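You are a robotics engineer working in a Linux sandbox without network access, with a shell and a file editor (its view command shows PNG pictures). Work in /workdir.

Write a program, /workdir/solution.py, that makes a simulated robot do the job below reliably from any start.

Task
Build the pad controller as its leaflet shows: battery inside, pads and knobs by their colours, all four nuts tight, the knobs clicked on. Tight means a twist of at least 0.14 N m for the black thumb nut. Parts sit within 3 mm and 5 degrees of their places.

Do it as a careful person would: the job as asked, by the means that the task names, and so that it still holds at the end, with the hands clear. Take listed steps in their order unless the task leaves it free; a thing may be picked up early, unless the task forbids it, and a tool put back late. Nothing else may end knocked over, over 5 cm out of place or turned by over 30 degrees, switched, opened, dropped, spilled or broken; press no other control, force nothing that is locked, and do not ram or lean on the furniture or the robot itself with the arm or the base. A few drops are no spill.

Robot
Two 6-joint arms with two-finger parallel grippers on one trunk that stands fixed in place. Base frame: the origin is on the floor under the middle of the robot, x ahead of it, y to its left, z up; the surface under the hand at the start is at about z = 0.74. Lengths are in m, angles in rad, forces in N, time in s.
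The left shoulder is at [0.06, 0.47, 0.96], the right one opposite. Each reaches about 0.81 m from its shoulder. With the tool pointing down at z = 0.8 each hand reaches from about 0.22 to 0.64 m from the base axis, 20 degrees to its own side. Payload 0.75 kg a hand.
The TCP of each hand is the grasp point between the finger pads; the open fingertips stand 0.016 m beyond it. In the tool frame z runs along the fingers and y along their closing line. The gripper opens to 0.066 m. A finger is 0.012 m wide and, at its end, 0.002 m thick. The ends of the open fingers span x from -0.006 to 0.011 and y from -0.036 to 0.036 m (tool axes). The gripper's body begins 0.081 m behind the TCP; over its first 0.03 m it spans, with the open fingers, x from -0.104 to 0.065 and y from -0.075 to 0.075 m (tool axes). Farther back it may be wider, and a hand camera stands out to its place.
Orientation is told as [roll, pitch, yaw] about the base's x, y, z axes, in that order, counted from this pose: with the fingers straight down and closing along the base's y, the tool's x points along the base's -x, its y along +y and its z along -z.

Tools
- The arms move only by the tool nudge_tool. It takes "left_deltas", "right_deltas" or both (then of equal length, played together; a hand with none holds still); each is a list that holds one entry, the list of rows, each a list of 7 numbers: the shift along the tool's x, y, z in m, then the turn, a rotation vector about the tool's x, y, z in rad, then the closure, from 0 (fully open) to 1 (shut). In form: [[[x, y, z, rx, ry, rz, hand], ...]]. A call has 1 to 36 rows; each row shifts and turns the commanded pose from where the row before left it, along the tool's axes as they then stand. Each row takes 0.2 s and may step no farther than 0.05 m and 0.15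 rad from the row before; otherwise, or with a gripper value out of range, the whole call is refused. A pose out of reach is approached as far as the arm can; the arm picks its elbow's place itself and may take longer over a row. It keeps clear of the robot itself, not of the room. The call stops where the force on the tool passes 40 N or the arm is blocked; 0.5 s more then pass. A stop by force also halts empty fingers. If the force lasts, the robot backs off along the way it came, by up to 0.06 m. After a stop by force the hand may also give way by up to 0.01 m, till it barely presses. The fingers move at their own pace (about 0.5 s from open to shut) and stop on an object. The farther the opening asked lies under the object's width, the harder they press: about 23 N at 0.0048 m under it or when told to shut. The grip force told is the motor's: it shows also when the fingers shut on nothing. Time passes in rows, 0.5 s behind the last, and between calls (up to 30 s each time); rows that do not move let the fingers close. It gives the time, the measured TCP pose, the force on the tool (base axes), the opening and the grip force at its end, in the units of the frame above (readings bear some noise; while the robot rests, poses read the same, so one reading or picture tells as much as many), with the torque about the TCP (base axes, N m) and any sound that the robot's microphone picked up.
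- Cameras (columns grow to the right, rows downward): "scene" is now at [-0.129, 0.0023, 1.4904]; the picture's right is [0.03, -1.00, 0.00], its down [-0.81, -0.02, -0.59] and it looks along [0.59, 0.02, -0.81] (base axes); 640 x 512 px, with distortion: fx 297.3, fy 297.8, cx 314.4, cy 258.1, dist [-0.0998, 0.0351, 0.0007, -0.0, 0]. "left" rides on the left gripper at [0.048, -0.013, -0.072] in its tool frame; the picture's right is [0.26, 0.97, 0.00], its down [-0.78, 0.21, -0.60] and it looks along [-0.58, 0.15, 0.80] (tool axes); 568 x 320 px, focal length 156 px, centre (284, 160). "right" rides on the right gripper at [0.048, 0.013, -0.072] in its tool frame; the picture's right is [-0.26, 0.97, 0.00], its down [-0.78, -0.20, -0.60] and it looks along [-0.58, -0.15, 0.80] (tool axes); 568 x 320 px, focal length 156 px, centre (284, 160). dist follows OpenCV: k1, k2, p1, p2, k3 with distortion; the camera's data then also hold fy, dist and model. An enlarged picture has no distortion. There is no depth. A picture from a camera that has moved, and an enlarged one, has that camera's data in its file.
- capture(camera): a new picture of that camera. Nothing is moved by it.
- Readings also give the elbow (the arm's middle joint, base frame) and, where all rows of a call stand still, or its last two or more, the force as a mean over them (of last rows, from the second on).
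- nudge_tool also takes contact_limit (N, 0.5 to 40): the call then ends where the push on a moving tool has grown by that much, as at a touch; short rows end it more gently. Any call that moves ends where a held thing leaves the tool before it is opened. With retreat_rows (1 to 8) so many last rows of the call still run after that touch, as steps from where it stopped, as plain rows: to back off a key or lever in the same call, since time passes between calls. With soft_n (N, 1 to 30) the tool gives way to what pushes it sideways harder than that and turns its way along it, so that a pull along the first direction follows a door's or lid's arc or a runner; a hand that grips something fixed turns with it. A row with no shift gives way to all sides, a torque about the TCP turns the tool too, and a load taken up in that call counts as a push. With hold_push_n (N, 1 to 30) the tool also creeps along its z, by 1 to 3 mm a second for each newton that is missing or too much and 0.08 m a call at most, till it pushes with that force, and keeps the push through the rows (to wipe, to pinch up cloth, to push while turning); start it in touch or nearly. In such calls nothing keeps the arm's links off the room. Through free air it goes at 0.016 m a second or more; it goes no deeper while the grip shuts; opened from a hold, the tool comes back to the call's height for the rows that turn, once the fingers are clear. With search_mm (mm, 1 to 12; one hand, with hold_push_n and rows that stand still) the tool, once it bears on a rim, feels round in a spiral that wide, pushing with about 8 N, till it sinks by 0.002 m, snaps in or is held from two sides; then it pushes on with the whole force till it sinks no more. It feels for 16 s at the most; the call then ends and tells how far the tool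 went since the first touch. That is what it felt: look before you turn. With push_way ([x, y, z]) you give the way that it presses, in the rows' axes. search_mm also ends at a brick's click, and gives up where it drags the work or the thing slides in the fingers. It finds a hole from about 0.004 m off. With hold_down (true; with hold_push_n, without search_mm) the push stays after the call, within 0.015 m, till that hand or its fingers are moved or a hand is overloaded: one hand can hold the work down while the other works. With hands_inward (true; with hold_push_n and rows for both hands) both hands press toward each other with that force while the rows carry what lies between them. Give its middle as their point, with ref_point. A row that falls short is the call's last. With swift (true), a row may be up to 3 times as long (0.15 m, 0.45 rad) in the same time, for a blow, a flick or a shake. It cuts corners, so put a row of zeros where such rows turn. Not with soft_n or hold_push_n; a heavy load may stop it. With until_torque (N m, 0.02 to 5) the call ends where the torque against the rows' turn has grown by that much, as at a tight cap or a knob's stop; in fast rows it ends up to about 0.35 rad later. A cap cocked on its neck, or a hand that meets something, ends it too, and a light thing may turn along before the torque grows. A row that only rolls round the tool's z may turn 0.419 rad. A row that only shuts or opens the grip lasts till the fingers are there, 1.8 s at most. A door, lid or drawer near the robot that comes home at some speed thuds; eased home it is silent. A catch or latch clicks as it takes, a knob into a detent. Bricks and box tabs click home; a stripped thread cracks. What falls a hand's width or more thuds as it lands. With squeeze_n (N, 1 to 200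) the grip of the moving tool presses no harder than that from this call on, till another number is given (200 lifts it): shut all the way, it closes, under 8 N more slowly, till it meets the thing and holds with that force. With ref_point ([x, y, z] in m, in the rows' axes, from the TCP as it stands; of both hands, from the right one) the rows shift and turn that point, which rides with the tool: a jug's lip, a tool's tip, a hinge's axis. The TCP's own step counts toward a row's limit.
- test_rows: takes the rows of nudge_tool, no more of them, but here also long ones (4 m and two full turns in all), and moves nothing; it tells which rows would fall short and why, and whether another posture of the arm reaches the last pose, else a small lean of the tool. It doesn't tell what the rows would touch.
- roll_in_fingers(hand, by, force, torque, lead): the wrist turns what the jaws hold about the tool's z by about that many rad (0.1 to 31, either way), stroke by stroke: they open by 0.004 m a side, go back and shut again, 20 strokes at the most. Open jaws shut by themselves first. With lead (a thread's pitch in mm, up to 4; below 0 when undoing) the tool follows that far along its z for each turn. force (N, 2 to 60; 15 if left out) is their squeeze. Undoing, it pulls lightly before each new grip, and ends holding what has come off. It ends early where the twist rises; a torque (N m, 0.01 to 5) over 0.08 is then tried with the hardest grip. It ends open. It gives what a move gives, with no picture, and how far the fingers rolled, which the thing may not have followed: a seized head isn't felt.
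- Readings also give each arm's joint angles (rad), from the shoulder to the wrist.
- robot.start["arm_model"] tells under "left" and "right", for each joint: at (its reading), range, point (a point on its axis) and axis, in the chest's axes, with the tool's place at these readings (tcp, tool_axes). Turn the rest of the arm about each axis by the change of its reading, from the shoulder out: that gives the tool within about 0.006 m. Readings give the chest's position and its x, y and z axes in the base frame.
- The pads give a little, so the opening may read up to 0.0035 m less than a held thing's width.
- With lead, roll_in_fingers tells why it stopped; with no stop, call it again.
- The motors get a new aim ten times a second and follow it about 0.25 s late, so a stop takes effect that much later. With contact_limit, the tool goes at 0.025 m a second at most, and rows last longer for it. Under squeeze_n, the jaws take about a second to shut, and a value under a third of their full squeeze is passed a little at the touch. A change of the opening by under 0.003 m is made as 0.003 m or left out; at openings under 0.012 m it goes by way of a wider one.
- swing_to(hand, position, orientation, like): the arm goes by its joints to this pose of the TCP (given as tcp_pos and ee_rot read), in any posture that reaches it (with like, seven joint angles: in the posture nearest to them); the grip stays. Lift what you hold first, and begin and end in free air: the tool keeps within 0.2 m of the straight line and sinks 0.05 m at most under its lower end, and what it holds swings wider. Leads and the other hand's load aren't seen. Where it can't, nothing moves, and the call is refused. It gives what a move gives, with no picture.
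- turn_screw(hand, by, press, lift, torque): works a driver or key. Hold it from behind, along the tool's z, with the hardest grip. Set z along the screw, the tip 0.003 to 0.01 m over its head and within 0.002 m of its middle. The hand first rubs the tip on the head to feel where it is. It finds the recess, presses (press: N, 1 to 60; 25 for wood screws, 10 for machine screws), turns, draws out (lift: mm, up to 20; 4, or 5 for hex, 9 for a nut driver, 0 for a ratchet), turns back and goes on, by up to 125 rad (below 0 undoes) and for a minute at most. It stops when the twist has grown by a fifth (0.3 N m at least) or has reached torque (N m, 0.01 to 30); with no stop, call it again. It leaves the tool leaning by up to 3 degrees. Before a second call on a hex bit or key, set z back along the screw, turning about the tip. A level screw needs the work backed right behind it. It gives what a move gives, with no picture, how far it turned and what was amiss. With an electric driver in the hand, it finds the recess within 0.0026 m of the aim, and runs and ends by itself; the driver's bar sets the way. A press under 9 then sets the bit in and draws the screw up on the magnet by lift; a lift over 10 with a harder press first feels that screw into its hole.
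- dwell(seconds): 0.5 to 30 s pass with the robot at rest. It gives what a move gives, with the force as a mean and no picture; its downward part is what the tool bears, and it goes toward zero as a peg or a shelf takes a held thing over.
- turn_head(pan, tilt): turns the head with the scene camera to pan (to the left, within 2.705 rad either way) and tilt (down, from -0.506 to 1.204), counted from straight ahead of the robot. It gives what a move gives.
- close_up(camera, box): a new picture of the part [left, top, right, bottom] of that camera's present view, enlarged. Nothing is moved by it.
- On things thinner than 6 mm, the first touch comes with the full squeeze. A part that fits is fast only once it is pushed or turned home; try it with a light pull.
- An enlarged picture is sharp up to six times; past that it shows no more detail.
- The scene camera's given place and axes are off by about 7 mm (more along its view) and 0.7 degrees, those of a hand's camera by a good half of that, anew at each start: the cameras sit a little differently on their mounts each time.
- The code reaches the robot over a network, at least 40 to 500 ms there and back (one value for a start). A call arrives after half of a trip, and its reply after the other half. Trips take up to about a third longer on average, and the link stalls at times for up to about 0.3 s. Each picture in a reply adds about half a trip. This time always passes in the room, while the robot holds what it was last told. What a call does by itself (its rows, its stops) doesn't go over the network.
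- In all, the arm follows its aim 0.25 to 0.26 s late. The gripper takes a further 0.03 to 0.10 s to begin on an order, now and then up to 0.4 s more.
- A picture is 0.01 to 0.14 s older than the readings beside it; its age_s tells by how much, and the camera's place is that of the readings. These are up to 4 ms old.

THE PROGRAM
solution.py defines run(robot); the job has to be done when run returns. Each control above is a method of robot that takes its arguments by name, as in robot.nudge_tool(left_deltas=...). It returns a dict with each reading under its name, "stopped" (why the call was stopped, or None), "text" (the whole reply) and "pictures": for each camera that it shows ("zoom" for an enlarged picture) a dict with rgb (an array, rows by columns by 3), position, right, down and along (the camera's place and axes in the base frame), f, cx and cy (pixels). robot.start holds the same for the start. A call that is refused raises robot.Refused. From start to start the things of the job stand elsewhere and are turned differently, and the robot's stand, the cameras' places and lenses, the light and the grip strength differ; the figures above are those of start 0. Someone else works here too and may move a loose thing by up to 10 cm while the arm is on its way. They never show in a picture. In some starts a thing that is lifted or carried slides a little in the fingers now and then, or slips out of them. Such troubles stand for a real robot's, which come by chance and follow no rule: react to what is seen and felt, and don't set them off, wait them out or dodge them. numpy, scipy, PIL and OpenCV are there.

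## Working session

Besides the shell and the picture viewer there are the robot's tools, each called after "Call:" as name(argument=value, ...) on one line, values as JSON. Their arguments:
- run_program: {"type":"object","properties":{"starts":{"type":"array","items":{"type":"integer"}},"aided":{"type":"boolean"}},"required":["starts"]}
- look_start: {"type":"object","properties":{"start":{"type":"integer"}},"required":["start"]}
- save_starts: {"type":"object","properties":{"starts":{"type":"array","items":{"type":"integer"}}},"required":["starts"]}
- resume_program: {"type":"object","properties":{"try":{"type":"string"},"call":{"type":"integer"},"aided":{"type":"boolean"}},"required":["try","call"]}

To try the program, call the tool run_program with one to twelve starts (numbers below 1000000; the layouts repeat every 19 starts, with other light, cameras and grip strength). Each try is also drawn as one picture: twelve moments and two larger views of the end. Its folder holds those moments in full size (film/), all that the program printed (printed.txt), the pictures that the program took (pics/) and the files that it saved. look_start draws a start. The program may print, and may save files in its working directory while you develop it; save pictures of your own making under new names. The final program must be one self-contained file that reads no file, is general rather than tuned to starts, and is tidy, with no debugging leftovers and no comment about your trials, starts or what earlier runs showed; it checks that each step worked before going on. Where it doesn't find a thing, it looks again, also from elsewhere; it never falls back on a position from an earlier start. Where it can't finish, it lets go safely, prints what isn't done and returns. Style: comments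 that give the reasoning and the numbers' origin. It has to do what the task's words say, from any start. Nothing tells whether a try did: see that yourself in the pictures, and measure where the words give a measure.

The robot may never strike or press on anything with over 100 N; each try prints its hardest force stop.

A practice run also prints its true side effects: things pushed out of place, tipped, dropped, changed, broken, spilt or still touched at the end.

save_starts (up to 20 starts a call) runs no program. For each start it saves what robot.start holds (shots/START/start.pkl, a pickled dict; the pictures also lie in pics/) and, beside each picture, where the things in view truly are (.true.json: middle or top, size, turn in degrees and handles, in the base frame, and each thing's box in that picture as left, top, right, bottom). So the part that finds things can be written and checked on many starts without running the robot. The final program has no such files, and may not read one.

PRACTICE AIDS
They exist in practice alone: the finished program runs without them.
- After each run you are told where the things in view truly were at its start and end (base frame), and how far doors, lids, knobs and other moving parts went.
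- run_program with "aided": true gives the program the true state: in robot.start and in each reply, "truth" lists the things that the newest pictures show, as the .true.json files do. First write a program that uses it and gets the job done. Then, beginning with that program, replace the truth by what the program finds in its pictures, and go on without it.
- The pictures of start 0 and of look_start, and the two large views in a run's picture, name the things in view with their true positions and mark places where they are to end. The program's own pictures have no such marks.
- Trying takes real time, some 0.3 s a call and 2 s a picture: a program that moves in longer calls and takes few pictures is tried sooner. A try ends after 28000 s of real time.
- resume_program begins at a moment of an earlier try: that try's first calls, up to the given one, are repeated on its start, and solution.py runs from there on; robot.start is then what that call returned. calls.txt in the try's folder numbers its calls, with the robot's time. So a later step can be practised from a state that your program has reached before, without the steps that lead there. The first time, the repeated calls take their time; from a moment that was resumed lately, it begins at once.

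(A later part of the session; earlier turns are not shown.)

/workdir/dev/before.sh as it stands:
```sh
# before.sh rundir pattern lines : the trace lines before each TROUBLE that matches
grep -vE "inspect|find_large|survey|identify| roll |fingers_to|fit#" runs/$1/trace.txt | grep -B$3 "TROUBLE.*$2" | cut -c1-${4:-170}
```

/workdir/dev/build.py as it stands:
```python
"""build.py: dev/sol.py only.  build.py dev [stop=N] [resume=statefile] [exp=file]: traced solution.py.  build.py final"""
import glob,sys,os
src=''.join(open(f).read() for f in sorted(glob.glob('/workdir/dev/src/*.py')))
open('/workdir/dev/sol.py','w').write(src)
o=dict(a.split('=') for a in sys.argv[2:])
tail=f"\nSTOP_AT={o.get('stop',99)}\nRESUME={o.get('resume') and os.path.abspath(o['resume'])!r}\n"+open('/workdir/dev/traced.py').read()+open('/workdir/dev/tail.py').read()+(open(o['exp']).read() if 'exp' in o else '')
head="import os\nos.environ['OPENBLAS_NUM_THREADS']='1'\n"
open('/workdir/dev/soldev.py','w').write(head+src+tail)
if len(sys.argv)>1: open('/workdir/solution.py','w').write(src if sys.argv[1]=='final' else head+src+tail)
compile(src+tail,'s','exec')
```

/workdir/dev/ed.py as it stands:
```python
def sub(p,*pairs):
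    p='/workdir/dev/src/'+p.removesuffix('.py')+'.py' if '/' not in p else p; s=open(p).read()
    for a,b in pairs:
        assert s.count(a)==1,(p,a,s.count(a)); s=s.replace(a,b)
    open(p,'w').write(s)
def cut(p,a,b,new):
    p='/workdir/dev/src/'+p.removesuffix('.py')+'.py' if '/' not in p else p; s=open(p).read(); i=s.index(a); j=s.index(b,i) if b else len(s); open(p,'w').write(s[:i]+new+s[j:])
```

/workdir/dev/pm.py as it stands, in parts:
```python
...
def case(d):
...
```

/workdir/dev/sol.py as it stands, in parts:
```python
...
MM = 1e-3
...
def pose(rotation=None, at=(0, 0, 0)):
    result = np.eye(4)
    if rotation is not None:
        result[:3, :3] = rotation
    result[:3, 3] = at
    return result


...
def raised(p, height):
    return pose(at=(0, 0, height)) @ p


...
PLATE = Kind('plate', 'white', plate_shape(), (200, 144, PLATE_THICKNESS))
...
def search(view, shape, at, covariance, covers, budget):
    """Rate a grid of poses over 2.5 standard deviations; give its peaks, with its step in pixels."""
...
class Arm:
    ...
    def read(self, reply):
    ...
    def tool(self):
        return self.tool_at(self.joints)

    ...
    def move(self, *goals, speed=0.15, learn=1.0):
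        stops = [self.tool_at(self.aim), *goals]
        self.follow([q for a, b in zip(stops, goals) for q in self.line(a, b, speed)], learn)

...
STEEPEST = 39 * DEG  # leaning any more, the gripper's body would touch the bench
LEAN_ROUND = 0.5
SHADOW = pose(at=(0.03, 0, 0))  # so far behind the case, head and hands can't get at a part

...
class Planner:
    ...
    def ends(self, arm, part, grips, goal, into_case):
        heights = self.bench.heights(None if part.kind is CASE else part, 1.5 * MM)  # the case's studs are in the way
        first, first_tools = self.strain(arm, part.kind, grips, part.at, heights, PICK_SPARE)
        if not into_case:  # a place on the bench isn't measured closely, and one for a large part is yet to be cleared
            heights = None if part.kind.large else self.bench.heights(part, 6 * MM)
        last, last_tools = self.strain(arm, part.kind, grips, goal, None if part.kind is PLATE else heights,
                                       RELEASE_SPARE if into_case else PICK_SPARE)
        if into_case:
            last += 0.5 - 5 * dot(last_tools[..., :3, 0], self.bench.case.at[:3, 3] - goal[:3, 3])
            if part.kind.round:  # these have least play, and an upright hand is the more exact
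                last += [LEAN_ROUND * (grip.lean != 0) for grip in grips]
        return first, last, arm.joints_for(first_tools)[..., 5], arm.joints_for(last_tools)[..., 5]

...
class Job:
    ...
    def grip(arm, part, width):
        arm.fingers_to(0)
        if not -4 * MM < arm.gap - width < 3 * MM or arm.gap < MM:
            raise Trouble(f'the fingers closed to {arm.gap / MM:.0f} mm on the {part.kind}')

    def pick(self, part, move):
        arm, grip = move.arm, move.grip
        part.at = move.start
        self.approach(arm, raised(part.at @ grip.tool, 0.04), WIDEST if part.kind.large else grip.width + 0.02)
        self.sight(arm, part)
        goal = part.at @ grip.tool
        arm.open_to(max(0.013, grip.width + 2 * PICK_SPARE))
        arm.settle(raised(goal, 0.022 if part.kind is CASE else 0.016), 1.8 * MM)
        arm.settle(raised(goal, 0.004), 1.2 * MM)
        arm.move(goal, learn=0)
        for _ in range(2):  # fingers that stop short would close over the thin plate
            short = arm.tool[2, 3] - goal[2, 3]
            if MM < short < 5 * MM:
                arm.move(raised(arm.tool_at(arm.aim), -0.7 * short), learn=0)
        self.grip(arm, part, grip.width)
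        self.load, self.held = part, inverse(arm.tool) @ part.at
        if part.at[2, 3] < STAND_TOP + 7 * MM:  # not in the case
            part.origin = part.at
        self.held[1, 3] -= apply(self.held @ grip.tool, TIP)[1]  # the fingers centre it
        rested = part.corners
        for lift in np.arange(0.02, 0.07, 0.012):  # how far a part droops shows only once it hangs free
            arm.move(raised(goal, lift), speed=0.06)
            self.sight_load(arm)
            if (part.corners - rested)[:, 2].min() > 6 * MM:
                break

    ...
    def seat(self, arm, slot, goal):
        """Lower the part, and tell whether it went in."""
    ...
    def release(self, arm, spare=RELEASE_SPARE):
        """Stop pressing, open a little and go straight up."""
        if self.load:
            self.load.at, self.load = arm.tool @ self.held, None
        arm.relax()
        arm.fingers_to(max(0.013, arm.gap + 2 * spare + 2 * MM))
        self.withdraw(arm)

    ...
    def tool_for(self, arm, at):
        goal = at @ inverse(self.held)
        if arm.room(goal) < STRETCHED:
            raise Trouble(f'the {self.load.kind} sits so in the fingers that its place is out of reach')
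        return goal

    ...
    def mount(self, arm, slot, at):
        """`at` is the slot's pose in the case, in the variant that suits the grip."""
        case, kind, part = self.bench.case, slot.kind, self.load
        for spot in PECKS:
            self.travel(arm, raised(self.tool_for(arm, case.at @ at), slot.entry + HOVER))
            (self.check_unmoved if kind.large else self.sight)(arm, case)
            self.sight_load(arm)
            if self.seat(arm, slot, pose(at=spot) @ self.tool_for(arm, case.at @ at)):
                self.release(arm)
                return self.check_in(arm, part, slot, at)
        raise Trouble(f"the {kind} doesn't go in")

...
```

Call:
run_program(starts=[135,138,139,140,141,142,155,156], aided=true)

```text
start 135: the program ran to its end; ended at 2141 s after 1380 calls; force stops 0; side effects: none; picture: runs/042_start135/film.png
truly, at the start (base frame, m): pad controller case middle [0.531, 0.023, 0.765], turned 73.0 degrees; block battery middle [0.309, 0.036, 0.748], turned -98.0 degrees; green circuit board middle [0.463, 0.356, 0.76], turned 117.0 degrees; red drum pad middle [0.404, 0.192, 0.747], turned -116.0 degrees; yellow drum pad middle [0.39, 0.032, 0.747], turned -129.0 degrees; green drum pad middle [0.288, 0.33, 0.747], turned -66.0 degrees; blue drum pad middle [0.388, 0.255, 0.747], turned -103.0 degrees; blue drum pad middle [0.317, 0.13, 0.747], turned -166.0 degrees; red drum pad middle [0.302, 0.216, 0.747], turned 90.0 degrees; yellow drum pad middle [0.376, 0.326, 0.747], turned -82.0 degrees; green drum pad middle [0.395, 0.089, 0.747], turned -109.0 degrees; white face plate middle [0.629, -0.233, 0.759], turned -98.0 degrees; black thumb nut middle [0.387, -0.122, 0.747],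 turned -79.0 degrees; black thumb nut middle [0.327, -0.051, 0.747], turned 159.0 degrees; black thumb nut middle [0.421, -0.23, 0.747], turned -115.0 degrees; black thumb nut middle [0.456, -0.303, 0.747], turned 37.0 degrees
truly, at the end (base frame, m): pad controller case middle [0.355, -0.028, 0.765], turned 89.0 degrees; block battery middle [0.356, -0.027, 0.755], turned 89.0 degrees; green circuit board middle [0.356, -0.028, 0.779], turned 90.0 degrees; red drum pad middle [0.354, -0.082, 0.777], turned -91.0 degrees; yellow drum pad middle [0.354, -0.046, 0.777], turned 179.0 degrees; green drum pad middle [0.398, 0.025, 0.777], turned 0.0 degrees; blue drum pad middle [0.354, 0.026, 0.777], turned -91.0 degrees; blue drum pad middle [0.397, -0.082, 0.777], turned -90.0 degrees; red drum pad middle [0.398, -0.046, 0.777], turned 179.0 degrees; yellow drum pad middle [0.398, -0.01, 0.777], turned -1.0 degrees; green drum pad middle [0.354, -0.011, 0.777], turned -90.0 degrees; white face plate middle [0.356, -0.028, 0.778], turned 89.0 degrees; black thumb nut middle [0.414, 0.058, 0.786], turned -166.0 degrees; black thumb nut middle [0.412, -0.114, 0.786], turned 103.0 degrees; black thumb nut middle [0.298, 0.059, 0.786], turned -127.0 degrees; black thumb nut middle [0.296, -0.113, 0.786], turned 53.0 degrees
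The pad controller is built.
calls 1380 pics 306 real 3103 cpu 49

start 138: the program ran to its end; ended at 1683 s after 1450 calls; force stops 0; side effects: none; picture: runs/042_start138/film.png
truly, at the start (base frame, m): pad controller case middle [0.565, 0.09, 0.765], turned 97.0 degrees; block battery middle [0.303, 0.082, 0.748], turned -126.0 degrees; green circuit board middle [0.343, 0.38, 0.761], turned -106.0 degrees; red drum pad middle [0.372, 0.181, 0.747], turned 108.0 degrees; yellow drum pad middle [0.306, 0.156, 0.747], turned 147.0 degrees; green drum pad middle [0.387, 0.279, 0.747], turned 130.0 degrees; blue drum pad middle [0.446, 0.216, 0.747], turned 43.0 degrees; blue drum pad middle [0.324, 0.222, 0.747], turned -169.0 degrees; red drum pad middle [0.425, 0.373, 0.747], turned -114.0 degrees; yellow drum pad middle [0.328, 0.275, 0.748], turned -146.0 degrees; green drum pad middle [0.444, 0.089, 0.747], turned 38.0 degrees; white face plate middle [0.558, -0.164, 0.759], turned -91.0 degrees; black thumb nut middle [0.42, -0.04, 0.747], turned 160.0 degrees; black thumb nut middle [0.399, 0.024, 0.747], turned -111.0 degrees; black thumb nut middle [0.416, -0.174, 0.747], turned 51.0 degrees; black thumb nut middle [0.339, -0.232, 0.747], turned 106.0 degrees
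truly, at the end (base frame, m): pad controller case middle [0.331, -0.043, 0.765], turned 91.0 degrees; block battery middle [0.332, -0.043, 0.756], turned 91.0 degrees; green circuit board middle [0.331, -0.043, 0.779], turned 91.0 degrees; red drum pad middle [0.331, -0.097, 0.777], turned -179.0 degrees; yellow drum pad middle [0.33, -0.062, 0.777], turned 1.0 degrees; green drum pad middle [0.372, 0.012, 0.777], turned -179.0 degrees; blue drum pad middle [0.374, -0.096, 0.777], turned 92.0 degrees; blue drum pad middle [0.328, 0.01, 0.777], turned -89.0 degrees; red drum pad middle [0.374, -0.061, 0.777], turned -88.0 degrees; yellow drum pad middle [0.373, -0.024, 0.777], turned 1.0 degrees; green drum pad middle [0.329, -0.025, 0.777], turned 92.0 degrees; white face plate middle [0.332, -0.043, 0.778], turned 92.0 degrees; black thumb nut middle [0.275, -0.13, 0.786], turned -155.0 degrees; black thumb nut middle [0.391, -0.128, 0.786], turned 115.0 degrees; black thumb nut middle [0.387, 0.044, 0.786], turned -40.0 degrees; black thumb nut middle [0.271, 0.041, 0.786], turned 91.0 degrees
Trouble: the purple knob is not where it was.
The pad controller is built.
calls 1450 pics 317 real 2467 cpu 49

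start 139: the program ran to its end; ended at 2212 s after 1463 calls; force stops 0; side effects: none; picture: runs/042_start139/film.png
truly, at the start (base frame, m): pad controller case middle [0.563, 0.018, 0.765], turned 91.0 degrees; block battery middle [0.443, -0.017, 0.748], turned 52.0 degrees; green circuit board middle [0.475, 0.272, 0.768], turned 162.0 degrees; red drum pad middle [0.305, 0.075, 0.747], turned -95.0 degrees; yellow drum pad middle [0.349, 0.026, 0.747], turned 92.0 degrees; green drum pad middle [0.3, 0.339, 0.747], turned -78.0 degrees; blue drum pad middle [0.389, 0.229, 0.747], turned -80.0 degrees; blue drum pad middle [0.285, 0.18, 0.747], turned -114.0 degrees; red drum pad middle [0.309, 0.258, 0.747], turned -77.0 degrees; green drum pad middle [0.452, 0.143, 0.747], turned -11.0 degrees; white face plate middle [0.562, -0.281, 0.759], turned -92.0 degrees; black thumb nut middle [0.4, -0.09, 0.747], turned -58.0 degrees; black thumb nut middle [0.552, -0.125, 0.747], turned -28.0 degrees; black thumb nut middle [0.459, -0.336, 0.747], turned -5.0 degrees; black thumb nut middle [0.375, -0.3, 0.747], turned -12.0 degrees; small orange knob middle [0.401, -0.223, 0.748], turned 115.0 degrees
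truly, at the end (base frame, m): pad controller case middle [0.358, -0.025, 0.765], turned 93.0 degrees; green circuit board middle [0.357, -0.025, 0.779], turned 93.0 degrees; red drum pad middle [0.358, -0.079, 0.777], turned -87.0 degrees; yellow drum pad middle [0.356, -0.043, 0.777], turned -177.0 degrees; green drum pad middle [0.396, 0.032, 0.777], turned 3.0 degrees; blue drum pad middle [0.352, 0.029, 0.777], turned -87.0 degrees; blue drum pad middle [0.402, -0.076, 0.777], turned 92.0 degrees; red drum pad middle [0.4, -0.04, 0.777], turned 3.0 degrees; yellow drum pad middle [0.398, -0.004, 0.777], turned -87.0 degrees; green drum pad middle [0.354, -0.006, 0.777], turned 3.0 degrees; white face plate middle [0.358, -0.025, 0.778], turned 93.0 degrees; black thumb nut middle [0.411, 0.064, 0.786], turned -143.0 degrees; black thumb nut middle [0.295, 0.058, 0.786], turned -21.0 degrees; black thumb nut middle [0.42, -0.108, 0.786], turned -4.0 degrees; black thumb nut middle [0.304, -0.114, 0.786], turned -42.0 degrees; small orange knob middle [0.309, 0.031, 0.788], turned 118.0 degrees
Trouble: the case is not where it was.
Trouble: the right arm stopped in row 1 (right hand): the held thing left the tool.
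The pad controller is built.
calls 1463 pics 333 real 3062 cpu 68

start 140: the program ran to its end; ended at 1996 s after 1560 calls; force stops 0; side effects: none; picture: runs/042_start140/film.png
truly, at the start (base frame, m): pad controller case middle [0.563, -0.101, 0.765], turned 90.0 degrees; block battery middle [0.4, -0.072, 0.748], turned -173.0 degrees; green circuit board middle [0.525, 0.221, 0.765], turned -13.0 degrees; red drum pad middle [0.441, 0.073, 0.747], turned -177.0 degrees; yellow drum pad middle [0.388, 0.016, 0.747], turned -80.0 degrees; green drum pad middle [0.373, 0.09, 0.747], turned 38.0 degrees; blue drum pad middle [0.368, 0.162, 0.747], turned -69.0 degrees; blue drum pad middle [0.315, -0.021, 0.747], turned 6.0 degrees; red drum pad middle [0.306, 0.217, 0.747], turned 14.0 degrees; green drum pad middle [0.454, 0.024, 0.747], turned 72.0 degrees; white face plate middle [0.595, -0.358, 0.759], turned -86.0 degrees; black thumb nut middle [0.411, -0.158, 0.747], turned -3.0 degrees; black thumb nut middle [0.382, -0.23, 0.747], turned 48.0 degrees; black thumb nut middle [0.393, -0.31, 0.747], turned -57.0 degrees; black thumb nut middle [0.485, -0.409, 0.747], turned 62.0 degrees; small orange knob middle [0.323, -0.077, 0.748], turned 37.0 degrees
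truly, at the end (base frame, m): pad controller case middle [0.367, 0.0, 0.765], turned 89.0 degrees; block battery middle [0.368, 0.001, 0.756], turned 89.0 degrees; green circuit board middle [0.367, 0.0, 0.779], turned 89.0 degrees; red drum pad middle [0.364, -0.055, 0.777], turned -91.0 degrees; yellow drum pad middle [0.364, -0.018, 0.777], turned -91.0 degrees; green drum pad middle [0.41, 0.052, 0.777], turned 89.0 degrees; blue drum pad middle [0.366, 0.054, 0.777], turned -2.0 degrees; blue drum pad middle [0.407, -0.055, 0.777], turned -1.0 degrees; red drum pad middle [0.408, -0.019, 0.777], turned 89.0 degrees; yellow drum pad middle [0.409, 0.017, 0.777], turned 179.0 degrees; green drum pad middle [0.366, 0.018, 0.777], turned 89.0 degrees; white face plate middle [0.367, 0.0, 0.778], turned 89.0 degrees; black thumb nut middle [0.426, 0.085, 0.786], turned -80.0 degrees; black thumb nut middle [0.31, 0.087, 0.786], turned 4.0 degrees; black thumb nut middle [0.307, -0.085, 0.786], turned -44.0 degrees; black thumb nut middle [0.423, -0.087, 0.786], turned 76.0 degrees
The pad controller is built.
calls 1560 pics 325 real 2867 cpu 52

start 141: the program ran to its end; ended at 2352 s after 1822 calls; force stops 0; side effects: none; picture: runs/042_start141/film.png
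truly, at the start (base frame, m): pad controller case middle [0.615, -0.068, 0.765], turned -75.0 degrees; block battery middle [0.465, -0.092, 0.748], turned 89.0 degrees; green circuit board middle [0.517, 0.274, 0.761], turned 176.0 degrees; red drum pad middle [0.485, 0.132, 0.747], turned 12.0 degrees; yellow drum pad middle [0.384, 0.0, 0.747], turned -91.0 degrees; green drum pad middle [0.372, 0.173, 0.747], turned -108.0 degrees; blue drum pad middle [0.421, 0.051, 0.747], turned -43.0 degrees; blue drum pad middle [0.332, 0.024, 0.747], turned 152.0 degrees; red drum pad middle [0.436, 0.13, 0.747], turned -66.0 degrees; yellow drum pad middle [0.542, 0.227, 0.748], turned -138.0 degrees; green drum pad middle [0.486, 0.008, 0.747], turned 178.0 degrees; white face plate middle [0.624, -0.311, 0.759], turned -79.0 degrees; black thumb nut middle [0.458, -0.15, 0.747], turned 99.0 degrees; black thumb nut middle [0.408, -0.143, 0.747], turned 99.0 degrees; black thumb nut middle [0.458, -0.201, 0.747], turned -1.0 degrees; black thumb nut middle [0.485, -0.37, 0.747], turned 67.0 degrees
truly, at the end (base frame, m): pad controller case middle [0.394, -0.014, 0.765], turned 92.0 degrees; block battery middle [0.394, -0.015, 0.755], turned 92.0 degrees; green circuit board middle [0.394, -0.015, 0.779], turned 92.0 degrees; red drum pad middle [0.437, -0.031, 0.777], turned 2.0 degrees; yellow drum pad middle [0.393, -0.033, 0.777], turned 2.0 degrees; green drum pad middle [0.435, 0.04, 0.777], turned -88.0 degrees; blue drum pad middle [0.39, 0.039, 0.777], turned 1.0 degrees; blue drum pad middle [0.438, -0.067, 0.777], turned -88.0 degrees; red drum pad middle [0.394, -0.069, 0.777], turned 2.0 degrees; yellow drum pad middle [0.435, 0.004, 0.777], turned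 -178.0 degrees; green drum pad middle [0.392, 0.003, 0.777], turned -179.0 degrees; white face plate middle [0.394, -0.014, 0.778], turned 92.0 degrees; black thumb nut middle [0.333, 0.07, 0.786], turned 79.0 degrees; black thumb nut middle [0.449, 0.073, 0.786], turned 28.0 degrees; black thumb nut middle [0.455, -0.099, 0.786], turned -13.0 degrees; black thumb nut middle [0.339, -0.102, 0.786], turned 88.0 degrees
Trouble: the plate doesn't go in.
The pad controller is built.
calls 1822 pics 357 real 3620 cpu 62

start 142: the program ran to its end; ended at 1878 s after 1756 calls; force stops 0; side effects: none; picture: runs/042_start142/film.png
truly, at the start (base frame, m): pad controller case middle [0.597, 0.053, 0.765], turned 77.0 degrees; block battery middle [0.396, 0.095, 0.748], turned 79.0 degrees; green circuit board middle [0.511, 0.376, 0.768], turned 84.0 degrees; red drum pad middle [0.381, 0.167, 0.747], turned -96.0 degrees; yellow drum pad middle [0.332, 0.115, 0.747], turned -110.0 degrees; green drum pad middle [0.333, 0.372, 0.747], turned 89.0 degrees; blue drum pad middle [0.438, 0.297, 0.747], turned -68.0 degrees; blue drum pad middle [0.418, 0.231, 0.747], turned -69.0 degrees; red drum pad middle [0.355, 0.259, 0.747], turned -108.0 degrees; green drum pad middle [0.508, 0.233, 0.747], turned -113.0 degrees; white face plate middle [0.621, -0.221, 0.759], turned -72.0 degrees; black thumb nut middle [0.463, -0.02, 0.747], turned 145.0 degrees; black thumb nut middle [0.441, 0.037, 0.747], turned 64.0 degrees; black thumb nut middle [0.39, -0.044, 0.747], turned 108.0 degrees; black thumb nut middle [0.467, -0.188, 0.747], turned -4.0 degrees; small orange knob middle [0.441, 0.126, 0.748], turned -47.0 degrees
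truly, at the end (base frame, m): pad controller case middle [0.395, -0.029, 0.765], turned 90.0 degrees; block battery middle [0.396, -0.029, 0.755], turned 90.0 degrees; green circuit board middle [0.395, -0.028, 0.779], turned 90.0 degrees; red drum pad middle [0.393, -0.082, 0.777], turned 90.0 degrees; yellow drum pad middle [0.393, -0.047, 0.777], turned -90.0 degrees; green drum pad middle [0.437, 0.026, 0.777], turned -180.0 degrees; blue drum pad middle [0.393, 0.026, 0.777], turned -90.0 degrees; blue drum pad middle [0.437, -0.082, 0.777], turned 0.0 degrees; red drum pad middle [0.437, -0.046, 0.777], turned 90.0 degrees; yellow drum pad middle [0.437, -0.01, 0.777], turned -90.0 degrees; green drum pad middle [0.393, -0.01, 0.777], turned -90.0 degrees; white face plate middle [0.395, -0.028, 0.778], turned 90.0 degrees; black thumb nut middle [0.337, -0.115, 0.786], turned 172.0 degrees; black thumb nut middle [0.453, -0.115, 0.786], turned -55.0 degrees; black thumb nut middle [0.453, 0.057, 0.786], turned 33.0 degrees; black thumb nut middle [0.337, 0.057, 0.786], turned 13.0 degrees
Trouble: the fingers closed to 0 mm on the plate.
The pad controller is built.
calls 1756 pics 359 real 2677 cpu 56

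start 155: the program ran to its end; ended at 1813 s after 1623 calls; force stops 0; side effects: none; picture: runs/042_start155/film.png
truly, at the start (base frame, m): pad controller case middle [0.615, 0.136, 0.765], turned -96.0 degrees; block battery middle [0.392, 0.111, 0.748], turned 138.0 degrees; green circuit board middle [0.553, 0.393, 0.768], turned -56.0 degrees; red drum pad middle [0.374, 0.297, 0.747], turned -64.0 degrees; yellow drum pad middle [0.467, 0.144, 0.747], turned -143.0 degrees; green drum pad middle [0.445, 0.442, 0.747], turned -77.0 degrees; blue drum pad middle [0.448, 0.295, 0.747], turned -103.0 degrees; blue drum pad middle [0.387, 0.407, 0.747], turned 117.0 degrees; red drum pad middle [0.395, 0.349, 0.747], turned 33.0 degrees; green drum pad middle [0.409, 0.208, 0.747], turned -65.0 degrees; white face plate middle [0.617, -0.116, 0.759], turned -89.0 degrees; black thumb nut middle [0.489, 0.005, 0.747], turned -5.0 degrees; black thumb nut middle [0.473, 0.074, 0.747], turned 107.0 degrees; black thumb nut middle [0.434, -0.076, 0.747], turned -129.0 degrees; black thumb nut middle [0.475, -0.252, 0.747], turned -31.0 degrees; small orange knob middle [0.386, -0.029, 0.748], turned -133.0 degrees
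truly, at the end (base frame, m): pad controller case middle [0.416, -0.153, 0.765], turned -73.0 degrees; block battery middle [0.416, -0.153, 0.756], turned -72.0 degrees; green circuit board middle [0.416, -0.152, 0.779], turned -73.0 degrees; red drum pad middle [0.371, -0.147, 0.777], turned 18.0 degrees; yellow drum pad middle [0.381, -0.181, 0.777], turned 107.0 degrees; green drum pad middle [0.423, -0.169, 0.777], turned 107.0 degrees; blue drum pad middle [0.434, -0.203, 0.777], turned 106.0 degrees; blue drum pad middle [0.36, -0.113, 0.777], turned -72.0 degrees; red drum pad middle [0.402, -0.1, 0.777], turned 107.0 degrees; yellow drum pad middle [0.412, -0.135, 0.777], turned -73.0 degrees; green drum pad middle [0.392, -0.216, 0.777], turned 107.0 degrees; white face plate middle [0.416, -0.153, 0.778], turned -73.0 degrees; black thumb nut middle [0.335, -0.088, 0.786], turned -47.0 degrees; black thumb nut middle [0.446, -0.053, 0.786], turned 93.0 degrees; black thumb nut middle [0.497, -0.217, 0.786], turned -157.0 degrees; black thumb nut middle [0.387, -0.252, 0.786], turned -70.0 degrees
The pad controller is built.
calls 1623 pics 335 real 2614 cpu 64

start 156: the program ran to its end; ended at 2097 s after 1629 calls; force stops 0; side effects: none; picture: runs/042_start156/film.png
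truly, at the start (base frame, m): pad controller case middle [0.64, -0.105, 0.765], turned -90.0 degrees; block battery middle [0.508, -0.144, 0.748], turned 33.0 degrees; green circuit board middle [0.702, 0.161, 0.767], turned 98.0 degrees; red drum pad middle [0.458, -0.007, 0.747], turned -81.0 degrees; yellow drum pad middle [0.503, 0.077, 0.747], turned 22.0 degrees; green drum pad middle [0.405, 0.273, 0.747], turned 88.0 degrees; blue drum pad middle [0.474, 0.137, 0.747], turned -69.0 degrees; blue drum pad middle [0.406, 0.015, 0.747], turned -9.0 degrees; red drum pad middle [0.399, 0.129, 0.747], turned 74.0 degrees; yellow drum pad middle [0.413, 0.206, 0.747], turned 57.0 degrees; green drum pad middle [0.584, 0.074, 0.747], turned -12.0 degrees; white face plate middle [0.631, -0.352, 0.759], turned -90.0 degrees; black thumb nut middle [0.537, -0.072, 0.747], turned 5.0 degrees; black thumb nut middle [0.493, -0.211, 0.747], turned 86.0 degrees; black thumb nut middle [0.462, -0.284, 0.747], turned -149.0 degrees; black thumb nut middle [0.502, -0.338, 0.747], turned 170.0 degrees
truly, at the end (base frame, m): pad controller case middle [0.426, -0.004, 0.765], turned 88.0 degrees; block battery middle [0.426, -0.004, 0.755], turned 88.0 degrees; green circuit board middle [0.426, -0.004, 0.779], turned 89.0 degrees; red drum pad middle [0.422, -0.058, 0.777], turned 178.0 degrees; yellow drum pad middle [0.423, -0.022, 0.777], turned -91.0 degrees; green drum pad middle [0.469, 0.049, 0.777], turned 176.0 degrees; blue drum pad middle [0.466, -0.058, 0.777], turned -91.0 degrees; blue drum pad middle [0.425, 0.05, 0.777], turned -2.0 degrees; red drum pad middle [0.467, -0.023, 0.777], turned 88.0 degrees; yellow drum pad middle [0.468, 0.013, 0.777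], turned -2.0 degrees; green drum pad middle [0.424, 0.014, 0.777], turned -91.0 degrees; white face plate middle [0.426, -0.004, 0.778], turned 88.0 degrees; black thumb nut middle [0.481, -0.092, 0.786], turned 51.0 degrees; black thumb nut middle [0.37, 0.084, 0.786], turned 73.0 degrees; black thumb nut middle [0.486, 0.08, 0.786], turned 151.0 degrees; black thumb nut middle [0.365, -0.088, 0.786], turned -176.0 degrees
The pad controller is built.
calls 1629 pics 322 real 3134 cpu 60
```

```bash
cd /workdir && python dev/build.py final; python dev/judge.py 042 | cut -c1-200; cat > dev/mounts.py <<'EOF'
"""mounts.py RUNS: seat tries per mount of round parts by lean"""
import sys,glob,re,collections
st=collections.defaultdict(list)
for r in sys.argv[1:]:
  for f in sorted(glob.glob(f'runs/{r}_start*/trace.txt')):
    cur=None;lean=0
    for l in open(f):
        m=re.search(r'> pick .* lean(-?\d+) ',l)
        if m: lean=int(m[1]); cur=None
        m=re.search(r'> mount \w+ slot (nut|\w+ knob)',l)
        if m: cur=[0,0]; st[m[1].split()[-1],lean].append(cur)
        if cur and '> seat' in l: cur[0]+=1
        if cur and re.search(r'is_seated [lr].* = True',l): cur[1]=1; cur=None
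for k in sorted(st): print(k,len(st[k]),'tries',dict(collections.Counter(c[0] for c in st[k])),'not seated',sum(1-c[1] for c in st[k]))
EOF
python dev/mounts.py 041 042
```

```text
042_start135 batt 1.2/0/0 dz-0.6  boar 1.1/0/1  pad 1.9/0/1  plat 1.0/0/0  nut 1.2/0/0
042_start138 batt 1.2/0/0 dz0.4  boar 0.4/0/0  pad 1.2/0/1  plat 1.0/0/1  nut 1.2/0/0
042_start139 batt 2.0/0/0 dz-0.6  boar 1.1/0/0  pad 1.6/0/1  plat 0.1/0/0  nut 0.7/0/0  knob 1.1/0/0
042_start140 batt 1.1/0/0 dz0.4  boar 0.4/0/0  pad 1.3/0/1  plat 0.1/0/0  nut 0.6/0/0  knob 0.2/0/0
042_start141 batt 1.7/0/0 dz-0.6  boar 1.1/0/0  pad 1.7/0/1  plat 0.1/0/0  nut 1.1/0/0
042_start142 batt 1.3/0/0 dz-0.6  boar 1.1/0/0  pad 1.0/0/0  plat 1.0/0/0  nut 0.4/0/0  knob 0.1/0/0
042_start155 batt 0.7/0/1 dz0.4  boar 1.1/0/0  pad 1.5/0/1  plat 0.1/0/0  nut 1.4/0/0  knob 1.3/0/0
042_start156 batt 0.8/0/0 dz-0.6  boar 0.4/0/1  pad 1.4/0/2  plat 0.1/0/0  nut 1.1/0/0
('knob', -20) 38 tries {1: 32, 2: 6} not seated 0
('knob', 0) 59 tries {1: 47, 2: 10, 5: 1, 3: 1} not seated 0
('knob', 20) 2 tries {1: 2} not seated 0
('nut', -36) 1 tries {3: 1} not seated 0
('nut', -28) 3 tries {5: 1, 1: 1, 2: 1} not seated 0
('nut', -20) 26 tries {1: 24, 2: 1, 5: 1} not seated 0
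('nut', 0) 48 tries {2: 5, 1: 40, 4: 1, 6: 1, 3: 1} not seated 0
('nut', 20) 2 tries {1: 2} not seated 0
```

```bash
cd /workdir && f=runs/042_start141/trace.txt; a=$(grep -n "STEP 10" $f | head -1 | cut -d: -f1); b=$(grep -n "STEP 11" $f | head -1 | cut -d: -f1); sed -n "${a},${b}p" $f | grep "next_move\|sight \|sight_load [lr]\|lower\|TROUBLE\|is_seated [lr]" | grep -v "fit#" | awk '{k=$3; if(k=="lower"&&p=="lower")next; p=k; print}' | cut -c12-190 | sed 's/  */ /g' | awk 'NR<13||NR>26'
```

```text
 next_move plate(624.3 -301.5 18.6 y-78.8 t0.2) (393.5 -2.1 37.2 y91.0 t0.2) True = move right c1.4 lean0 at[-18. -20. -2.7] gy180 ->(393.5 -2.1 37.2 y91.0 t0.2) True 
 sight right case(393.5 -2.0 0.3 y91.0 t0.2) = None (393.8 -1.8 -0.2 y90.9 t0.2) true-est [-0.9 -9.2 -0.4] y91.0 t0 
 sight right plate(624.3 -301.5 18.6 y-78.8 t0.2) = None (625.2 -302.2 17.5 y-78.7 t0.1) true-est [-1.2 -8.8 0.5] y-79.0 t0 
 sight_load right = None held tip-in-part [-17. -20.1 -6. ] up-in-tool [0.1 0.2] gap 14.0 true-est [-1.2 -8.8 0.8] y-79.0 t0 
 sight_load right = None held tip-in-part [-16.9 -20.1 -6. ] up-in-tool [0.1 0.3] gap 14.0 true-est [ -0.4 -10. -0.5] y91.0 t0 
 lower right (414.3 -22.4 55.0 y-89.2 t0.2) = 4.47 F[ 0.8 0.7 10.1] tool(414.8 -22.1 59.4 y-89.2 t0.5) [4 calls] 
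 sight_load right = None held tip-in-part [-16.8 -20.1 -6.2] up-in-tool [0.2 0.2] gap 14.0 true-est [-0.1 -9.5 0.5] y91.0 t0 
 lower right (414.3 -22.4 54.7 y-89.1 t0.3) = 5.02 F[-3.8 -4. 5.2] tool(414.2 -22.3 59.7 y-89.1 t0.4) [3 calls] 
 sight_load right = None held tip-in-part [-16.7 -19.9 -6.3] up-in-tool [ 1.1 -1.3] gap 14.0 true-est [ -0.1 -10.2 -0. ] y91.0 t1 
 lower right (415.7 -22.6 54.5 y-89.1 t1.9) = 5.51 F[-1.4 -1.5 3.4] tool(416.7 -22.1 60.0 y-89.1 t1.9) [3 calls] 
 sight_load right = None held tip-in-part [-16.6 -20. -6.5] up-in-tool [ 1.5 -1.2] gap 14.0 true-est [-0.1 -9.8 -0.1] y91.0 t0 
 lower right (413.9 -21.5 54.3 y-89.2 t2.1) = 4.87 F[-1.7 -1.8 4.3] tool(414.4 -22.9 59.2 y-89.5 t2.1) [3 calls] 
 TROUBLE mount the plate doesn't go in
 sight_load right = None held tip-in-part [-16.4 -19.8 -6.7] up-in-tool [ 3.7 -2.1] gap 14.0 true-est [-1.7 -8.5 0.5] y-79.0 t1 
 lower right (601.1 -285.2 26.5 y101.1 t4.2) = -0.32 F[2.3 1.6 6.7] tool(600.6 -285.4 26.2 y101.1 t4.2) [3 calls] 
 sight right plate(625.2 -302.2 17.5 y-78.7 t0.1) = None (624.9 -302.6 17.2 y-78.8 t0.2) true-est [-0.9 -8.4 0.8] y-79.0 t0 
 next_move plate(624.0 -301.9 18.6 y-78.8 t0.2) (394.0 -1.1 37.1 y91.0 t0.2) True = move right c1.4 lean0 at[-18. -20. -2.7] gy180 ->(394.0 -1.1 37.1 y91.0 t0.2) True 
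 sight right case(394.0 -1.0 0.2 y91.0 t0.2) = None (394.5 -0.7 -0.0 y90.8 t0.2) true-est [ -1.5 -10.2 -0.6] y91.0 t0 
 sight right plate(624.0 -301.9 18.6 y-78.8 t0.2) = None (624.7 -302.8 17.8 y-78.8 t0.2) true-est [-0.7 -8.2 0.2] y-79.0 t0 
 sight_load right = None held tip-in-part [-17.4 -20.1 -1.4] up-in-tool [ 0. -0.4] gap 14.0 true-est [-1.6 -8.1 1.2] y-79.0 t0 
 sight_load right = None held tip-in-part [-17.3 -20.1 -1.3] up-in-tool [-0. -0.4] gap 14.0 true-est [-0.2 -9.7 0.5] y91.0 t0 
 lower right (415.0 -21.9 59.8 y-89.4 t0.5) = 5.27 F[ 3.1 3. 11. ] tool(416.2 -21.7 65.1 y-89.3 t0.4) [3 calls] 
 sight_load right = None held tip-in-part [-17.3 -20.1 -1.4] up-in-tool [ 0.3 -0.4] gap 14.0 true-est [ -0.1 -10.5 0.2] y91.0 t0 
 lower right (415.0 -22.0 59.7 y-89.2 t0.7) = -0.03 F[-1.1 -0.6 4.7] tool(414.9 -22.4 59.7 y-89.2 t0.8) [5 calls] 
 is_seated right plate(394.4 -1.3 45.2 y90.8 t0.4) (394.5 -0.8 36.9 y90.8 t0.2) = True (395.8 -1.5 36.8 y91.2 t0.2) true-est [ 0.2 -9.5 0.2] y91.0 t0 
```

```bash
cd /workdir; for r in 042_start142 041_start125; do sh dev/before.sh $r "closed to 0" 8 170 | sed 's/  */ /g'; echo; done; f=runs/042_start141/trace.txt; grep -A7 "> pick plate" $f | head -8 | cut -c1-170 | sed 's/  */ /g'; for f in runs/03[07]_start*/trace.txt runs/04[12]_start*/trace.txt; do grep -A9 "> pick plate" $f | grep -o "tip-in-part \[[^]]*\]" | head -1 | tr -d ']' | awk '{printf "%s ", $NF}'; done
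```

```text
 883 930 is_seated right plate(395.3 -32.7 45.7 y89.9 t0.2) (395.3 -33.1 36.3 y89.8 t0.1) = False (395.2 -35.3 42.0 y90.1 t3.3) true-est [-2.2 8.3 1. ] y91.0 t3 
 883 930 by_way_of plate(395.2 -35.3 42.0 y90.1 t3.3) (395.3 -33.1 36.3 y89.8 t0.1) True = move left c9.3 lean20 at[-19.4 -20. -1. ] gy0 ->(425.0 235.0 0.0 y0.0 t0.0
 883 930 next_move plate(395.2 -35.3 42.0 y90.1 t3.3) (395.3 -33.1 36.3 y89.8 t0.1) True = move right c7.3 lean10 at[-17.3 -20. -1.8] gy180 ->(395.3 -33.1 36.3 y89.8
 886 942 sight right case(395.3 -33.2 -0.6 y89.8 t0.1) = None (394.7 -35.6 -0.8 y90.4 t0.1) true-est [-1.7 7.7 0.2] y90.0 t0 
 886 942 > pick plate(395.2 -35.3 42.0 y90.1 t3.3) move right c7.3 lean10 at[-17.3 -20. -1.8] gy180 ->(395.3 -33.1 36.3 y89.8 t0.1)
 888 944 sight right plate(395.2 -35.3 42.0 y90.1 t3.3) = None (394.8 -34.8 41.9 y90.1 t3.5) true-est [-1.8 7.7 1.1] y91.0 t3 
 889 945 settle (414.8 -57.9 72.7 y-89.9 t6.6) 1.80 = 0.98 
 890 946 settle (414.8 -57.9 60.7 y-89.9 t6.6) 1.20 = 0.69 
 894 950 TROUBLE pick the fingers closed to 0 mm on the plate

 646 760 is_seated right plate(335.7 -49.4 46.2 y90.2 t0.0) (336.5 -49.5 35.4 y90.3 t0.3) = False (335.3 -47.4 42.1 y89.9 t3.0) true-est [13.7 6.4 0.9] y91.0 t3 
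 646 760 by_way_of plate(335.3 -47.4 42.1 y89.9 t3.0) (336.5 -49.5 35.4 y90.3 t0.3) True = move left c8.0 lean10 at[ 17.3 -20. -1.8] gy0 ->(375.0 285.0 0.0 y0.0 t0.0
 646 760 next_move plate(335.3 -47.4 42.1 y89.9 t3.0) (336.5 -49.5 35.4 y90.3 t0.3) True = move left c6.6 lean10 at[ 17.3 -20. -1.8] gy0 ->(336.5 -49.5 35.4 y90.3 t0
 650 776 sight left case(336.3 -49.6 -1.5 y90.3 t0.3) = None (337.8 -46.1 -0.2 y90.6 t0.1) true-est [11.2 5.1 -0.4] y91.0 t0 
 650 776 > pick plate(335.3 -47.4 42.1 y89.9 t3.0) move left c6.6 lean10 at[ 17.3 -20. -1.8] gy0 ->(336.5 -49.5 35.4 y90.3 t0.3)
 652 778 sight left plate(335.3 -47.4 42.1 y89.9 t3.0) = None (335.6 -46.0 44.4 y90.0 t3.2) true-est [13.4 5. -1.4] y91.0 t3 
 654 780 settle (355.6 -22.7 75.0 y90.0 t6.8) 1.80 = 1.63 [2 calls] 
 655 780 settle (355.6 -22.7 63.0 y90.0 t6.8) 1.20 = 0.19 
 659 784 TROUBLE pick the fingers closed to 0 mm on the plate

 588 823 > pick plate(624.3 -301.5 18.6 y-78.8 t0.2) move right c1.4 lean0 at[-18. -20. -2.7] gy180 ->(393.5 -2.1 37.2 y91.0 t0.2)
 591 834 fit#154 sight s0.98 L1513 d[ 0.9 0.8 -1.1 0. 0. 0. ]
 591 834 sight right plate(624.3 -301.5 18.6 y-78.8 t0.2) = None (625.2 -302.2 17.5 y-78.7 t0.1) true-est [-1.2 -8.8 0.5] y-79.0 t0 
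 592 835 settle (601.4 -284.5 46.8 y101.3 t0.1) 1.80 = 1.55 
 593 837 settle (601.4 -284.5 34.8 y101.3 t0.1) 1.20 = 1.06 
 595 839 fingers_to 0 = None gap 14.0 tool(599.9 -285.7 27.2 y101.3 t0.4) 
 597 840 fit#155 sight_load s0.97 L744 d[-0.2 0.1 -0.4 -0. 0.1 0.2]
 597 840 sight_load right = None held tip-in-part [-17. -20.1 -6. ] up-in-tool [0.1 0.2] gap 14.0 true-est [-1.2 -8.8 0.8] y-79.0 t0 
-1.9 -0.4 -1.8 -2. -2.9 -2.7 -1.7 -1.3 -2.5 -2.3 1.2 -0.5 -1.1 -2.8 -5. -1.5 0.5 -4.9 16.8 -1.2 -0.8 -1. -3. -2.9 -4.5 -3.9 -1.2 -2.6 -0.7 -2.4 -1.8 -1.5 -2.5 -3.1 -6. -1.8 -0.5 -0.9 
```

```bash
cd /workdir && for r in 042_start142 041_start125; do sh dev/before.sh $r "is_seated [a-z]* plate.*False" 9 170 | grep -v settle | cut -c12- | sed 's/  */ /g' | head -8; grep -B1 "is_seated [a-z]* plate.*False" runs/$r/trace.txt | head -1; done; for r in 042_start142 041_start125 037_start122; do n=$(grep -B1 "is_seated [a-z]* plate.*False" runs/$r/trace.txt | head -1 | grep -o "#[0-9]*" | tr -d '#'); python dev/show.py runs/$r 1 800 $n-; cp /tmp/a.png /tmp/a_$r.png; done; python -c "
from PIL import Image
a=[Image.open(f'/tmp/a_{r}.png') for r in ('042_start142','041_start125','037_start122')]
o=Image.new('RGB',(1600,2*a[0].height))
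for i,x in enumerate(a): o.paste(x,(800*(i%2),a[0].height*(i//2)))
o.save('/tmp/a.png')"
```

```text
 883    930     fit#195 is_seated s0.92 L1604 d[-2.2  0.1  5.7  0.   3.2  0.3]
 646    760     fit#174 is_seated s0.94 L1731 d[ 2.   1.2  6.6 -0.1 -3.2 -0.4]
```

View /tmp/a.png

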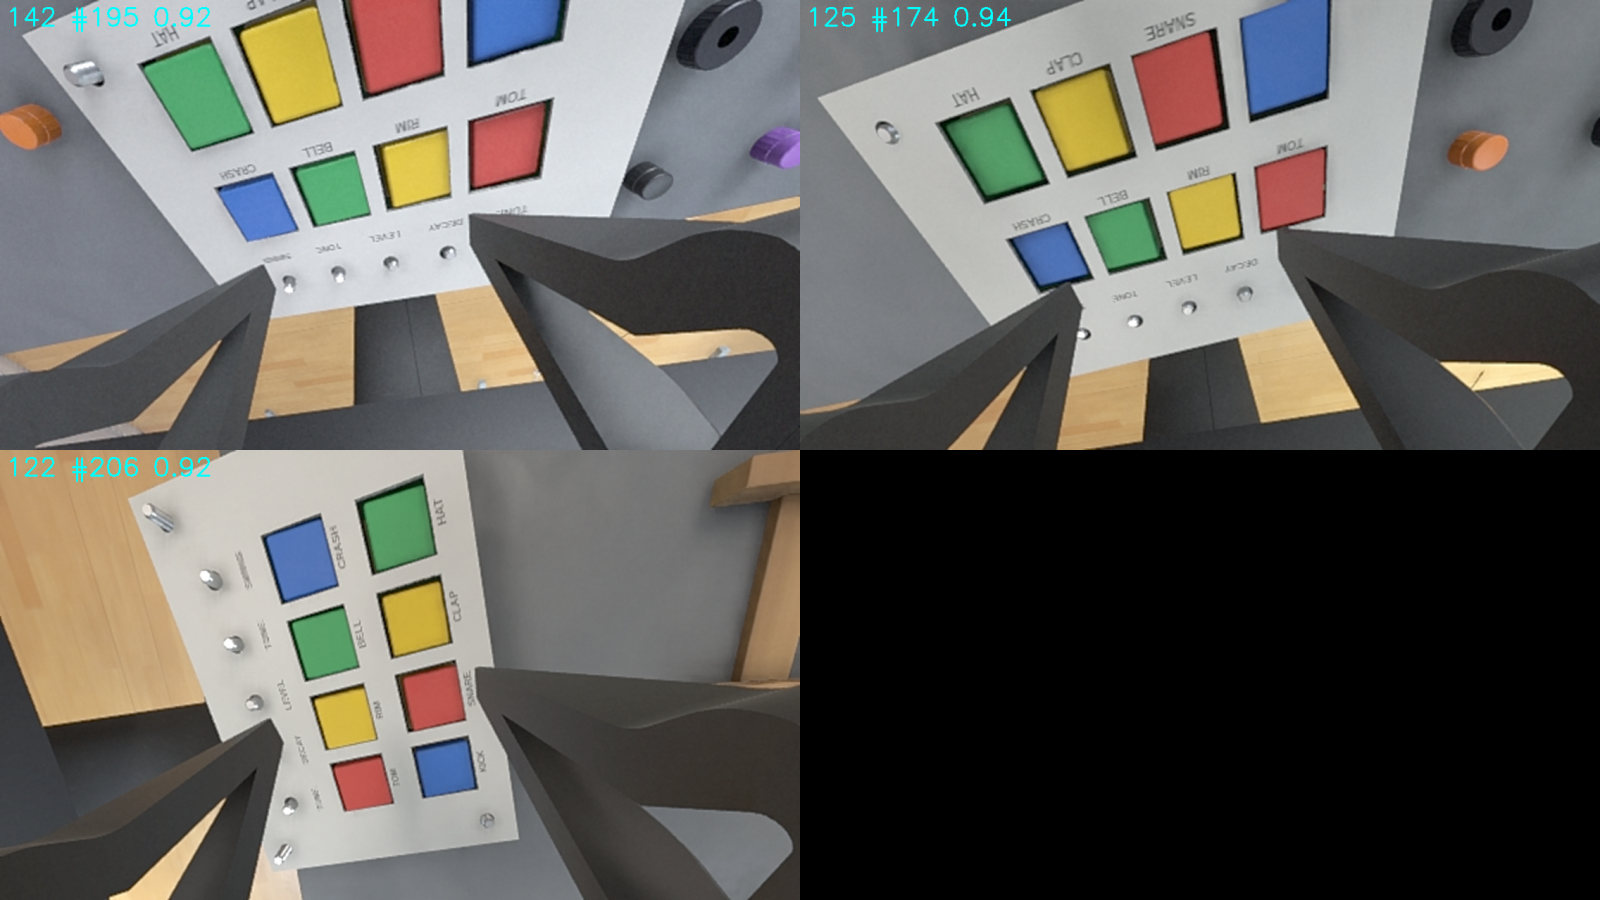

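```bash
cd /workdir && for r in 042_start142 041_start125; do grep -B10 "is_seated [a-z]* plate.*False" runs/$r/trace.txt | grep "sight_load [lr]\|lower\|fingers_to" | cut -c12-150 | sed 's/  */ /g'; echo; done; cat > /tmp/p.py <<'EOF'
import glob,re,numpy as np
rows=[]
for f in sorted(glob.glob('runs/0[234]*_start*/trace.txt')):
    L=open(f).read().split('\n')
    for i,l in enumerate(L):
        if re.search(r'is_seated \w+ plate',l):
            b='\n'.join(L[max(0,i-14):i])
            t=re.findall(r'tip-in-part \[[^\]]* +(-?[\d.]+) *\] up-in-tool \[ *(-?[\d.]+)',b); o=re.findall(r'lower .* = (-?[\d.]+) F.*tool\((\S+) (\S+)',b); g=re.findall(r'fingers_to 2.* tool\((\S+) (\S+)',b)
            if t and o and g:
                tip,lean=map(float,t[-1]); low=tip-5*abs(np.sin(np.radians(lean)))+.6+float(o[-1][0])
                rows.append((round(low,1),'= True' in l))
print(' '.join(f"{a}{'' if b else '!'}" for a,b in sorted(rows)))
EOF
python /tmp/p.py
```

```text
 sight_load right = None held tip-in-part [-0.1 3.6 -1.8] up-in-tool [-10.2 -0.1] gap 6.1 true-est [-2.6 8. 0.4] y90.0 t0 
 lower right (390.6 -33.2 59.3 y179.8 t10.2) = 1.02 F[0.6 0.7 5.2] tool(390.6 -32.8 60.3 y179.9 t10.3) [5 calls] 
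 fingers_to 13.00 = None gap 13.3 tool(389.6 -31.8 60.7 y-179.9 t10.2) 
 fingers_to 66.00 = None gap 65.8 tool(390.6 -30.9 108.9 y-180.0 t9.7) 

 sight_load right = None held tip-in-part [-0.3 2.7 -3.5] up-in-tool [-0. 0.1] gap 5.9 true-est [13.2 5.6 1. ] y91.0 t0 
 lower right (329.9 -49.7 56.2 y-179.9 t0.4) = 2.38 F[-0.8 -2.1 6.7] tool(329.0 -49.7 58.6 y-179.9 t0.1) [4 calls] 
 fingers_to 13.00 = None gap 13.0 tool(329.4 -50.4 59.1 y-179.9 t0.1) 
 fingers_to 66.00 = None gap 65.9 tool(330.7 -50.4 103.8 y-179.9 t0.3) 

-3.4 -1.2 -0.9 -0.8 -0.8 -0.8 -0.6 -0.5 -0.4! -0.4 -0.3! -0.2 -0.1
```

```bash
cd /workdir && cp -r dev/src dev/src_bak12 && cat > /tmp/e.py <<'EOF'
import sys; sys.path.insert(0,'dev')
from ed import *
sub('75_planning',("LEAN_ROUND = 0.5\n",""),("[LEAN_ROUND * (grip.lean != 0) for grip in grips]","[0.5 * (grip.lean != 0) for grip in grips]"))
sub('80_job',
('''        for _ in range(2):  # fingers that stop short would close over the thin plate
            short = arm.tool[2, 3] - goal[2, 3]
            if MM < short < 5 * MM:
''','''        for _ in range(2):  # too high, the fingers would miss the thin plate; too low, they would later meet the pads
            short = arm.tool[2, 3] - goal[2, 3]
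            if MM < short < 5 * MM or short < -1.5 * MM:
'''),
('''            if self.seat(arm, slot, pose(at=spot) @ self.tool_for(arm, case.at @ at)):
                self.release(arm)
''','''            goal = pose(at=spot) @ self.tool_for(arm, case.at @ at)
            if self.seat(arm, slot, goal):
                if kind is PLATE:  # opening between the pads, the fingers would tip them into the plate's way
                    on_studs = goal[2, 3] + slot.entry - arm.tool[2, 3]
                    arm.move(raised(arm.tool, min(2 * MM, on_studs - 1.5 * MM)))
                self.release(arm)
'''))
EOF
python /tmp/e.py; python dev/build.py dev stop=11; awk 'length>120{print FILENAME": "FNR": "length}' dev/sol.py
```

```text
(no output)
```

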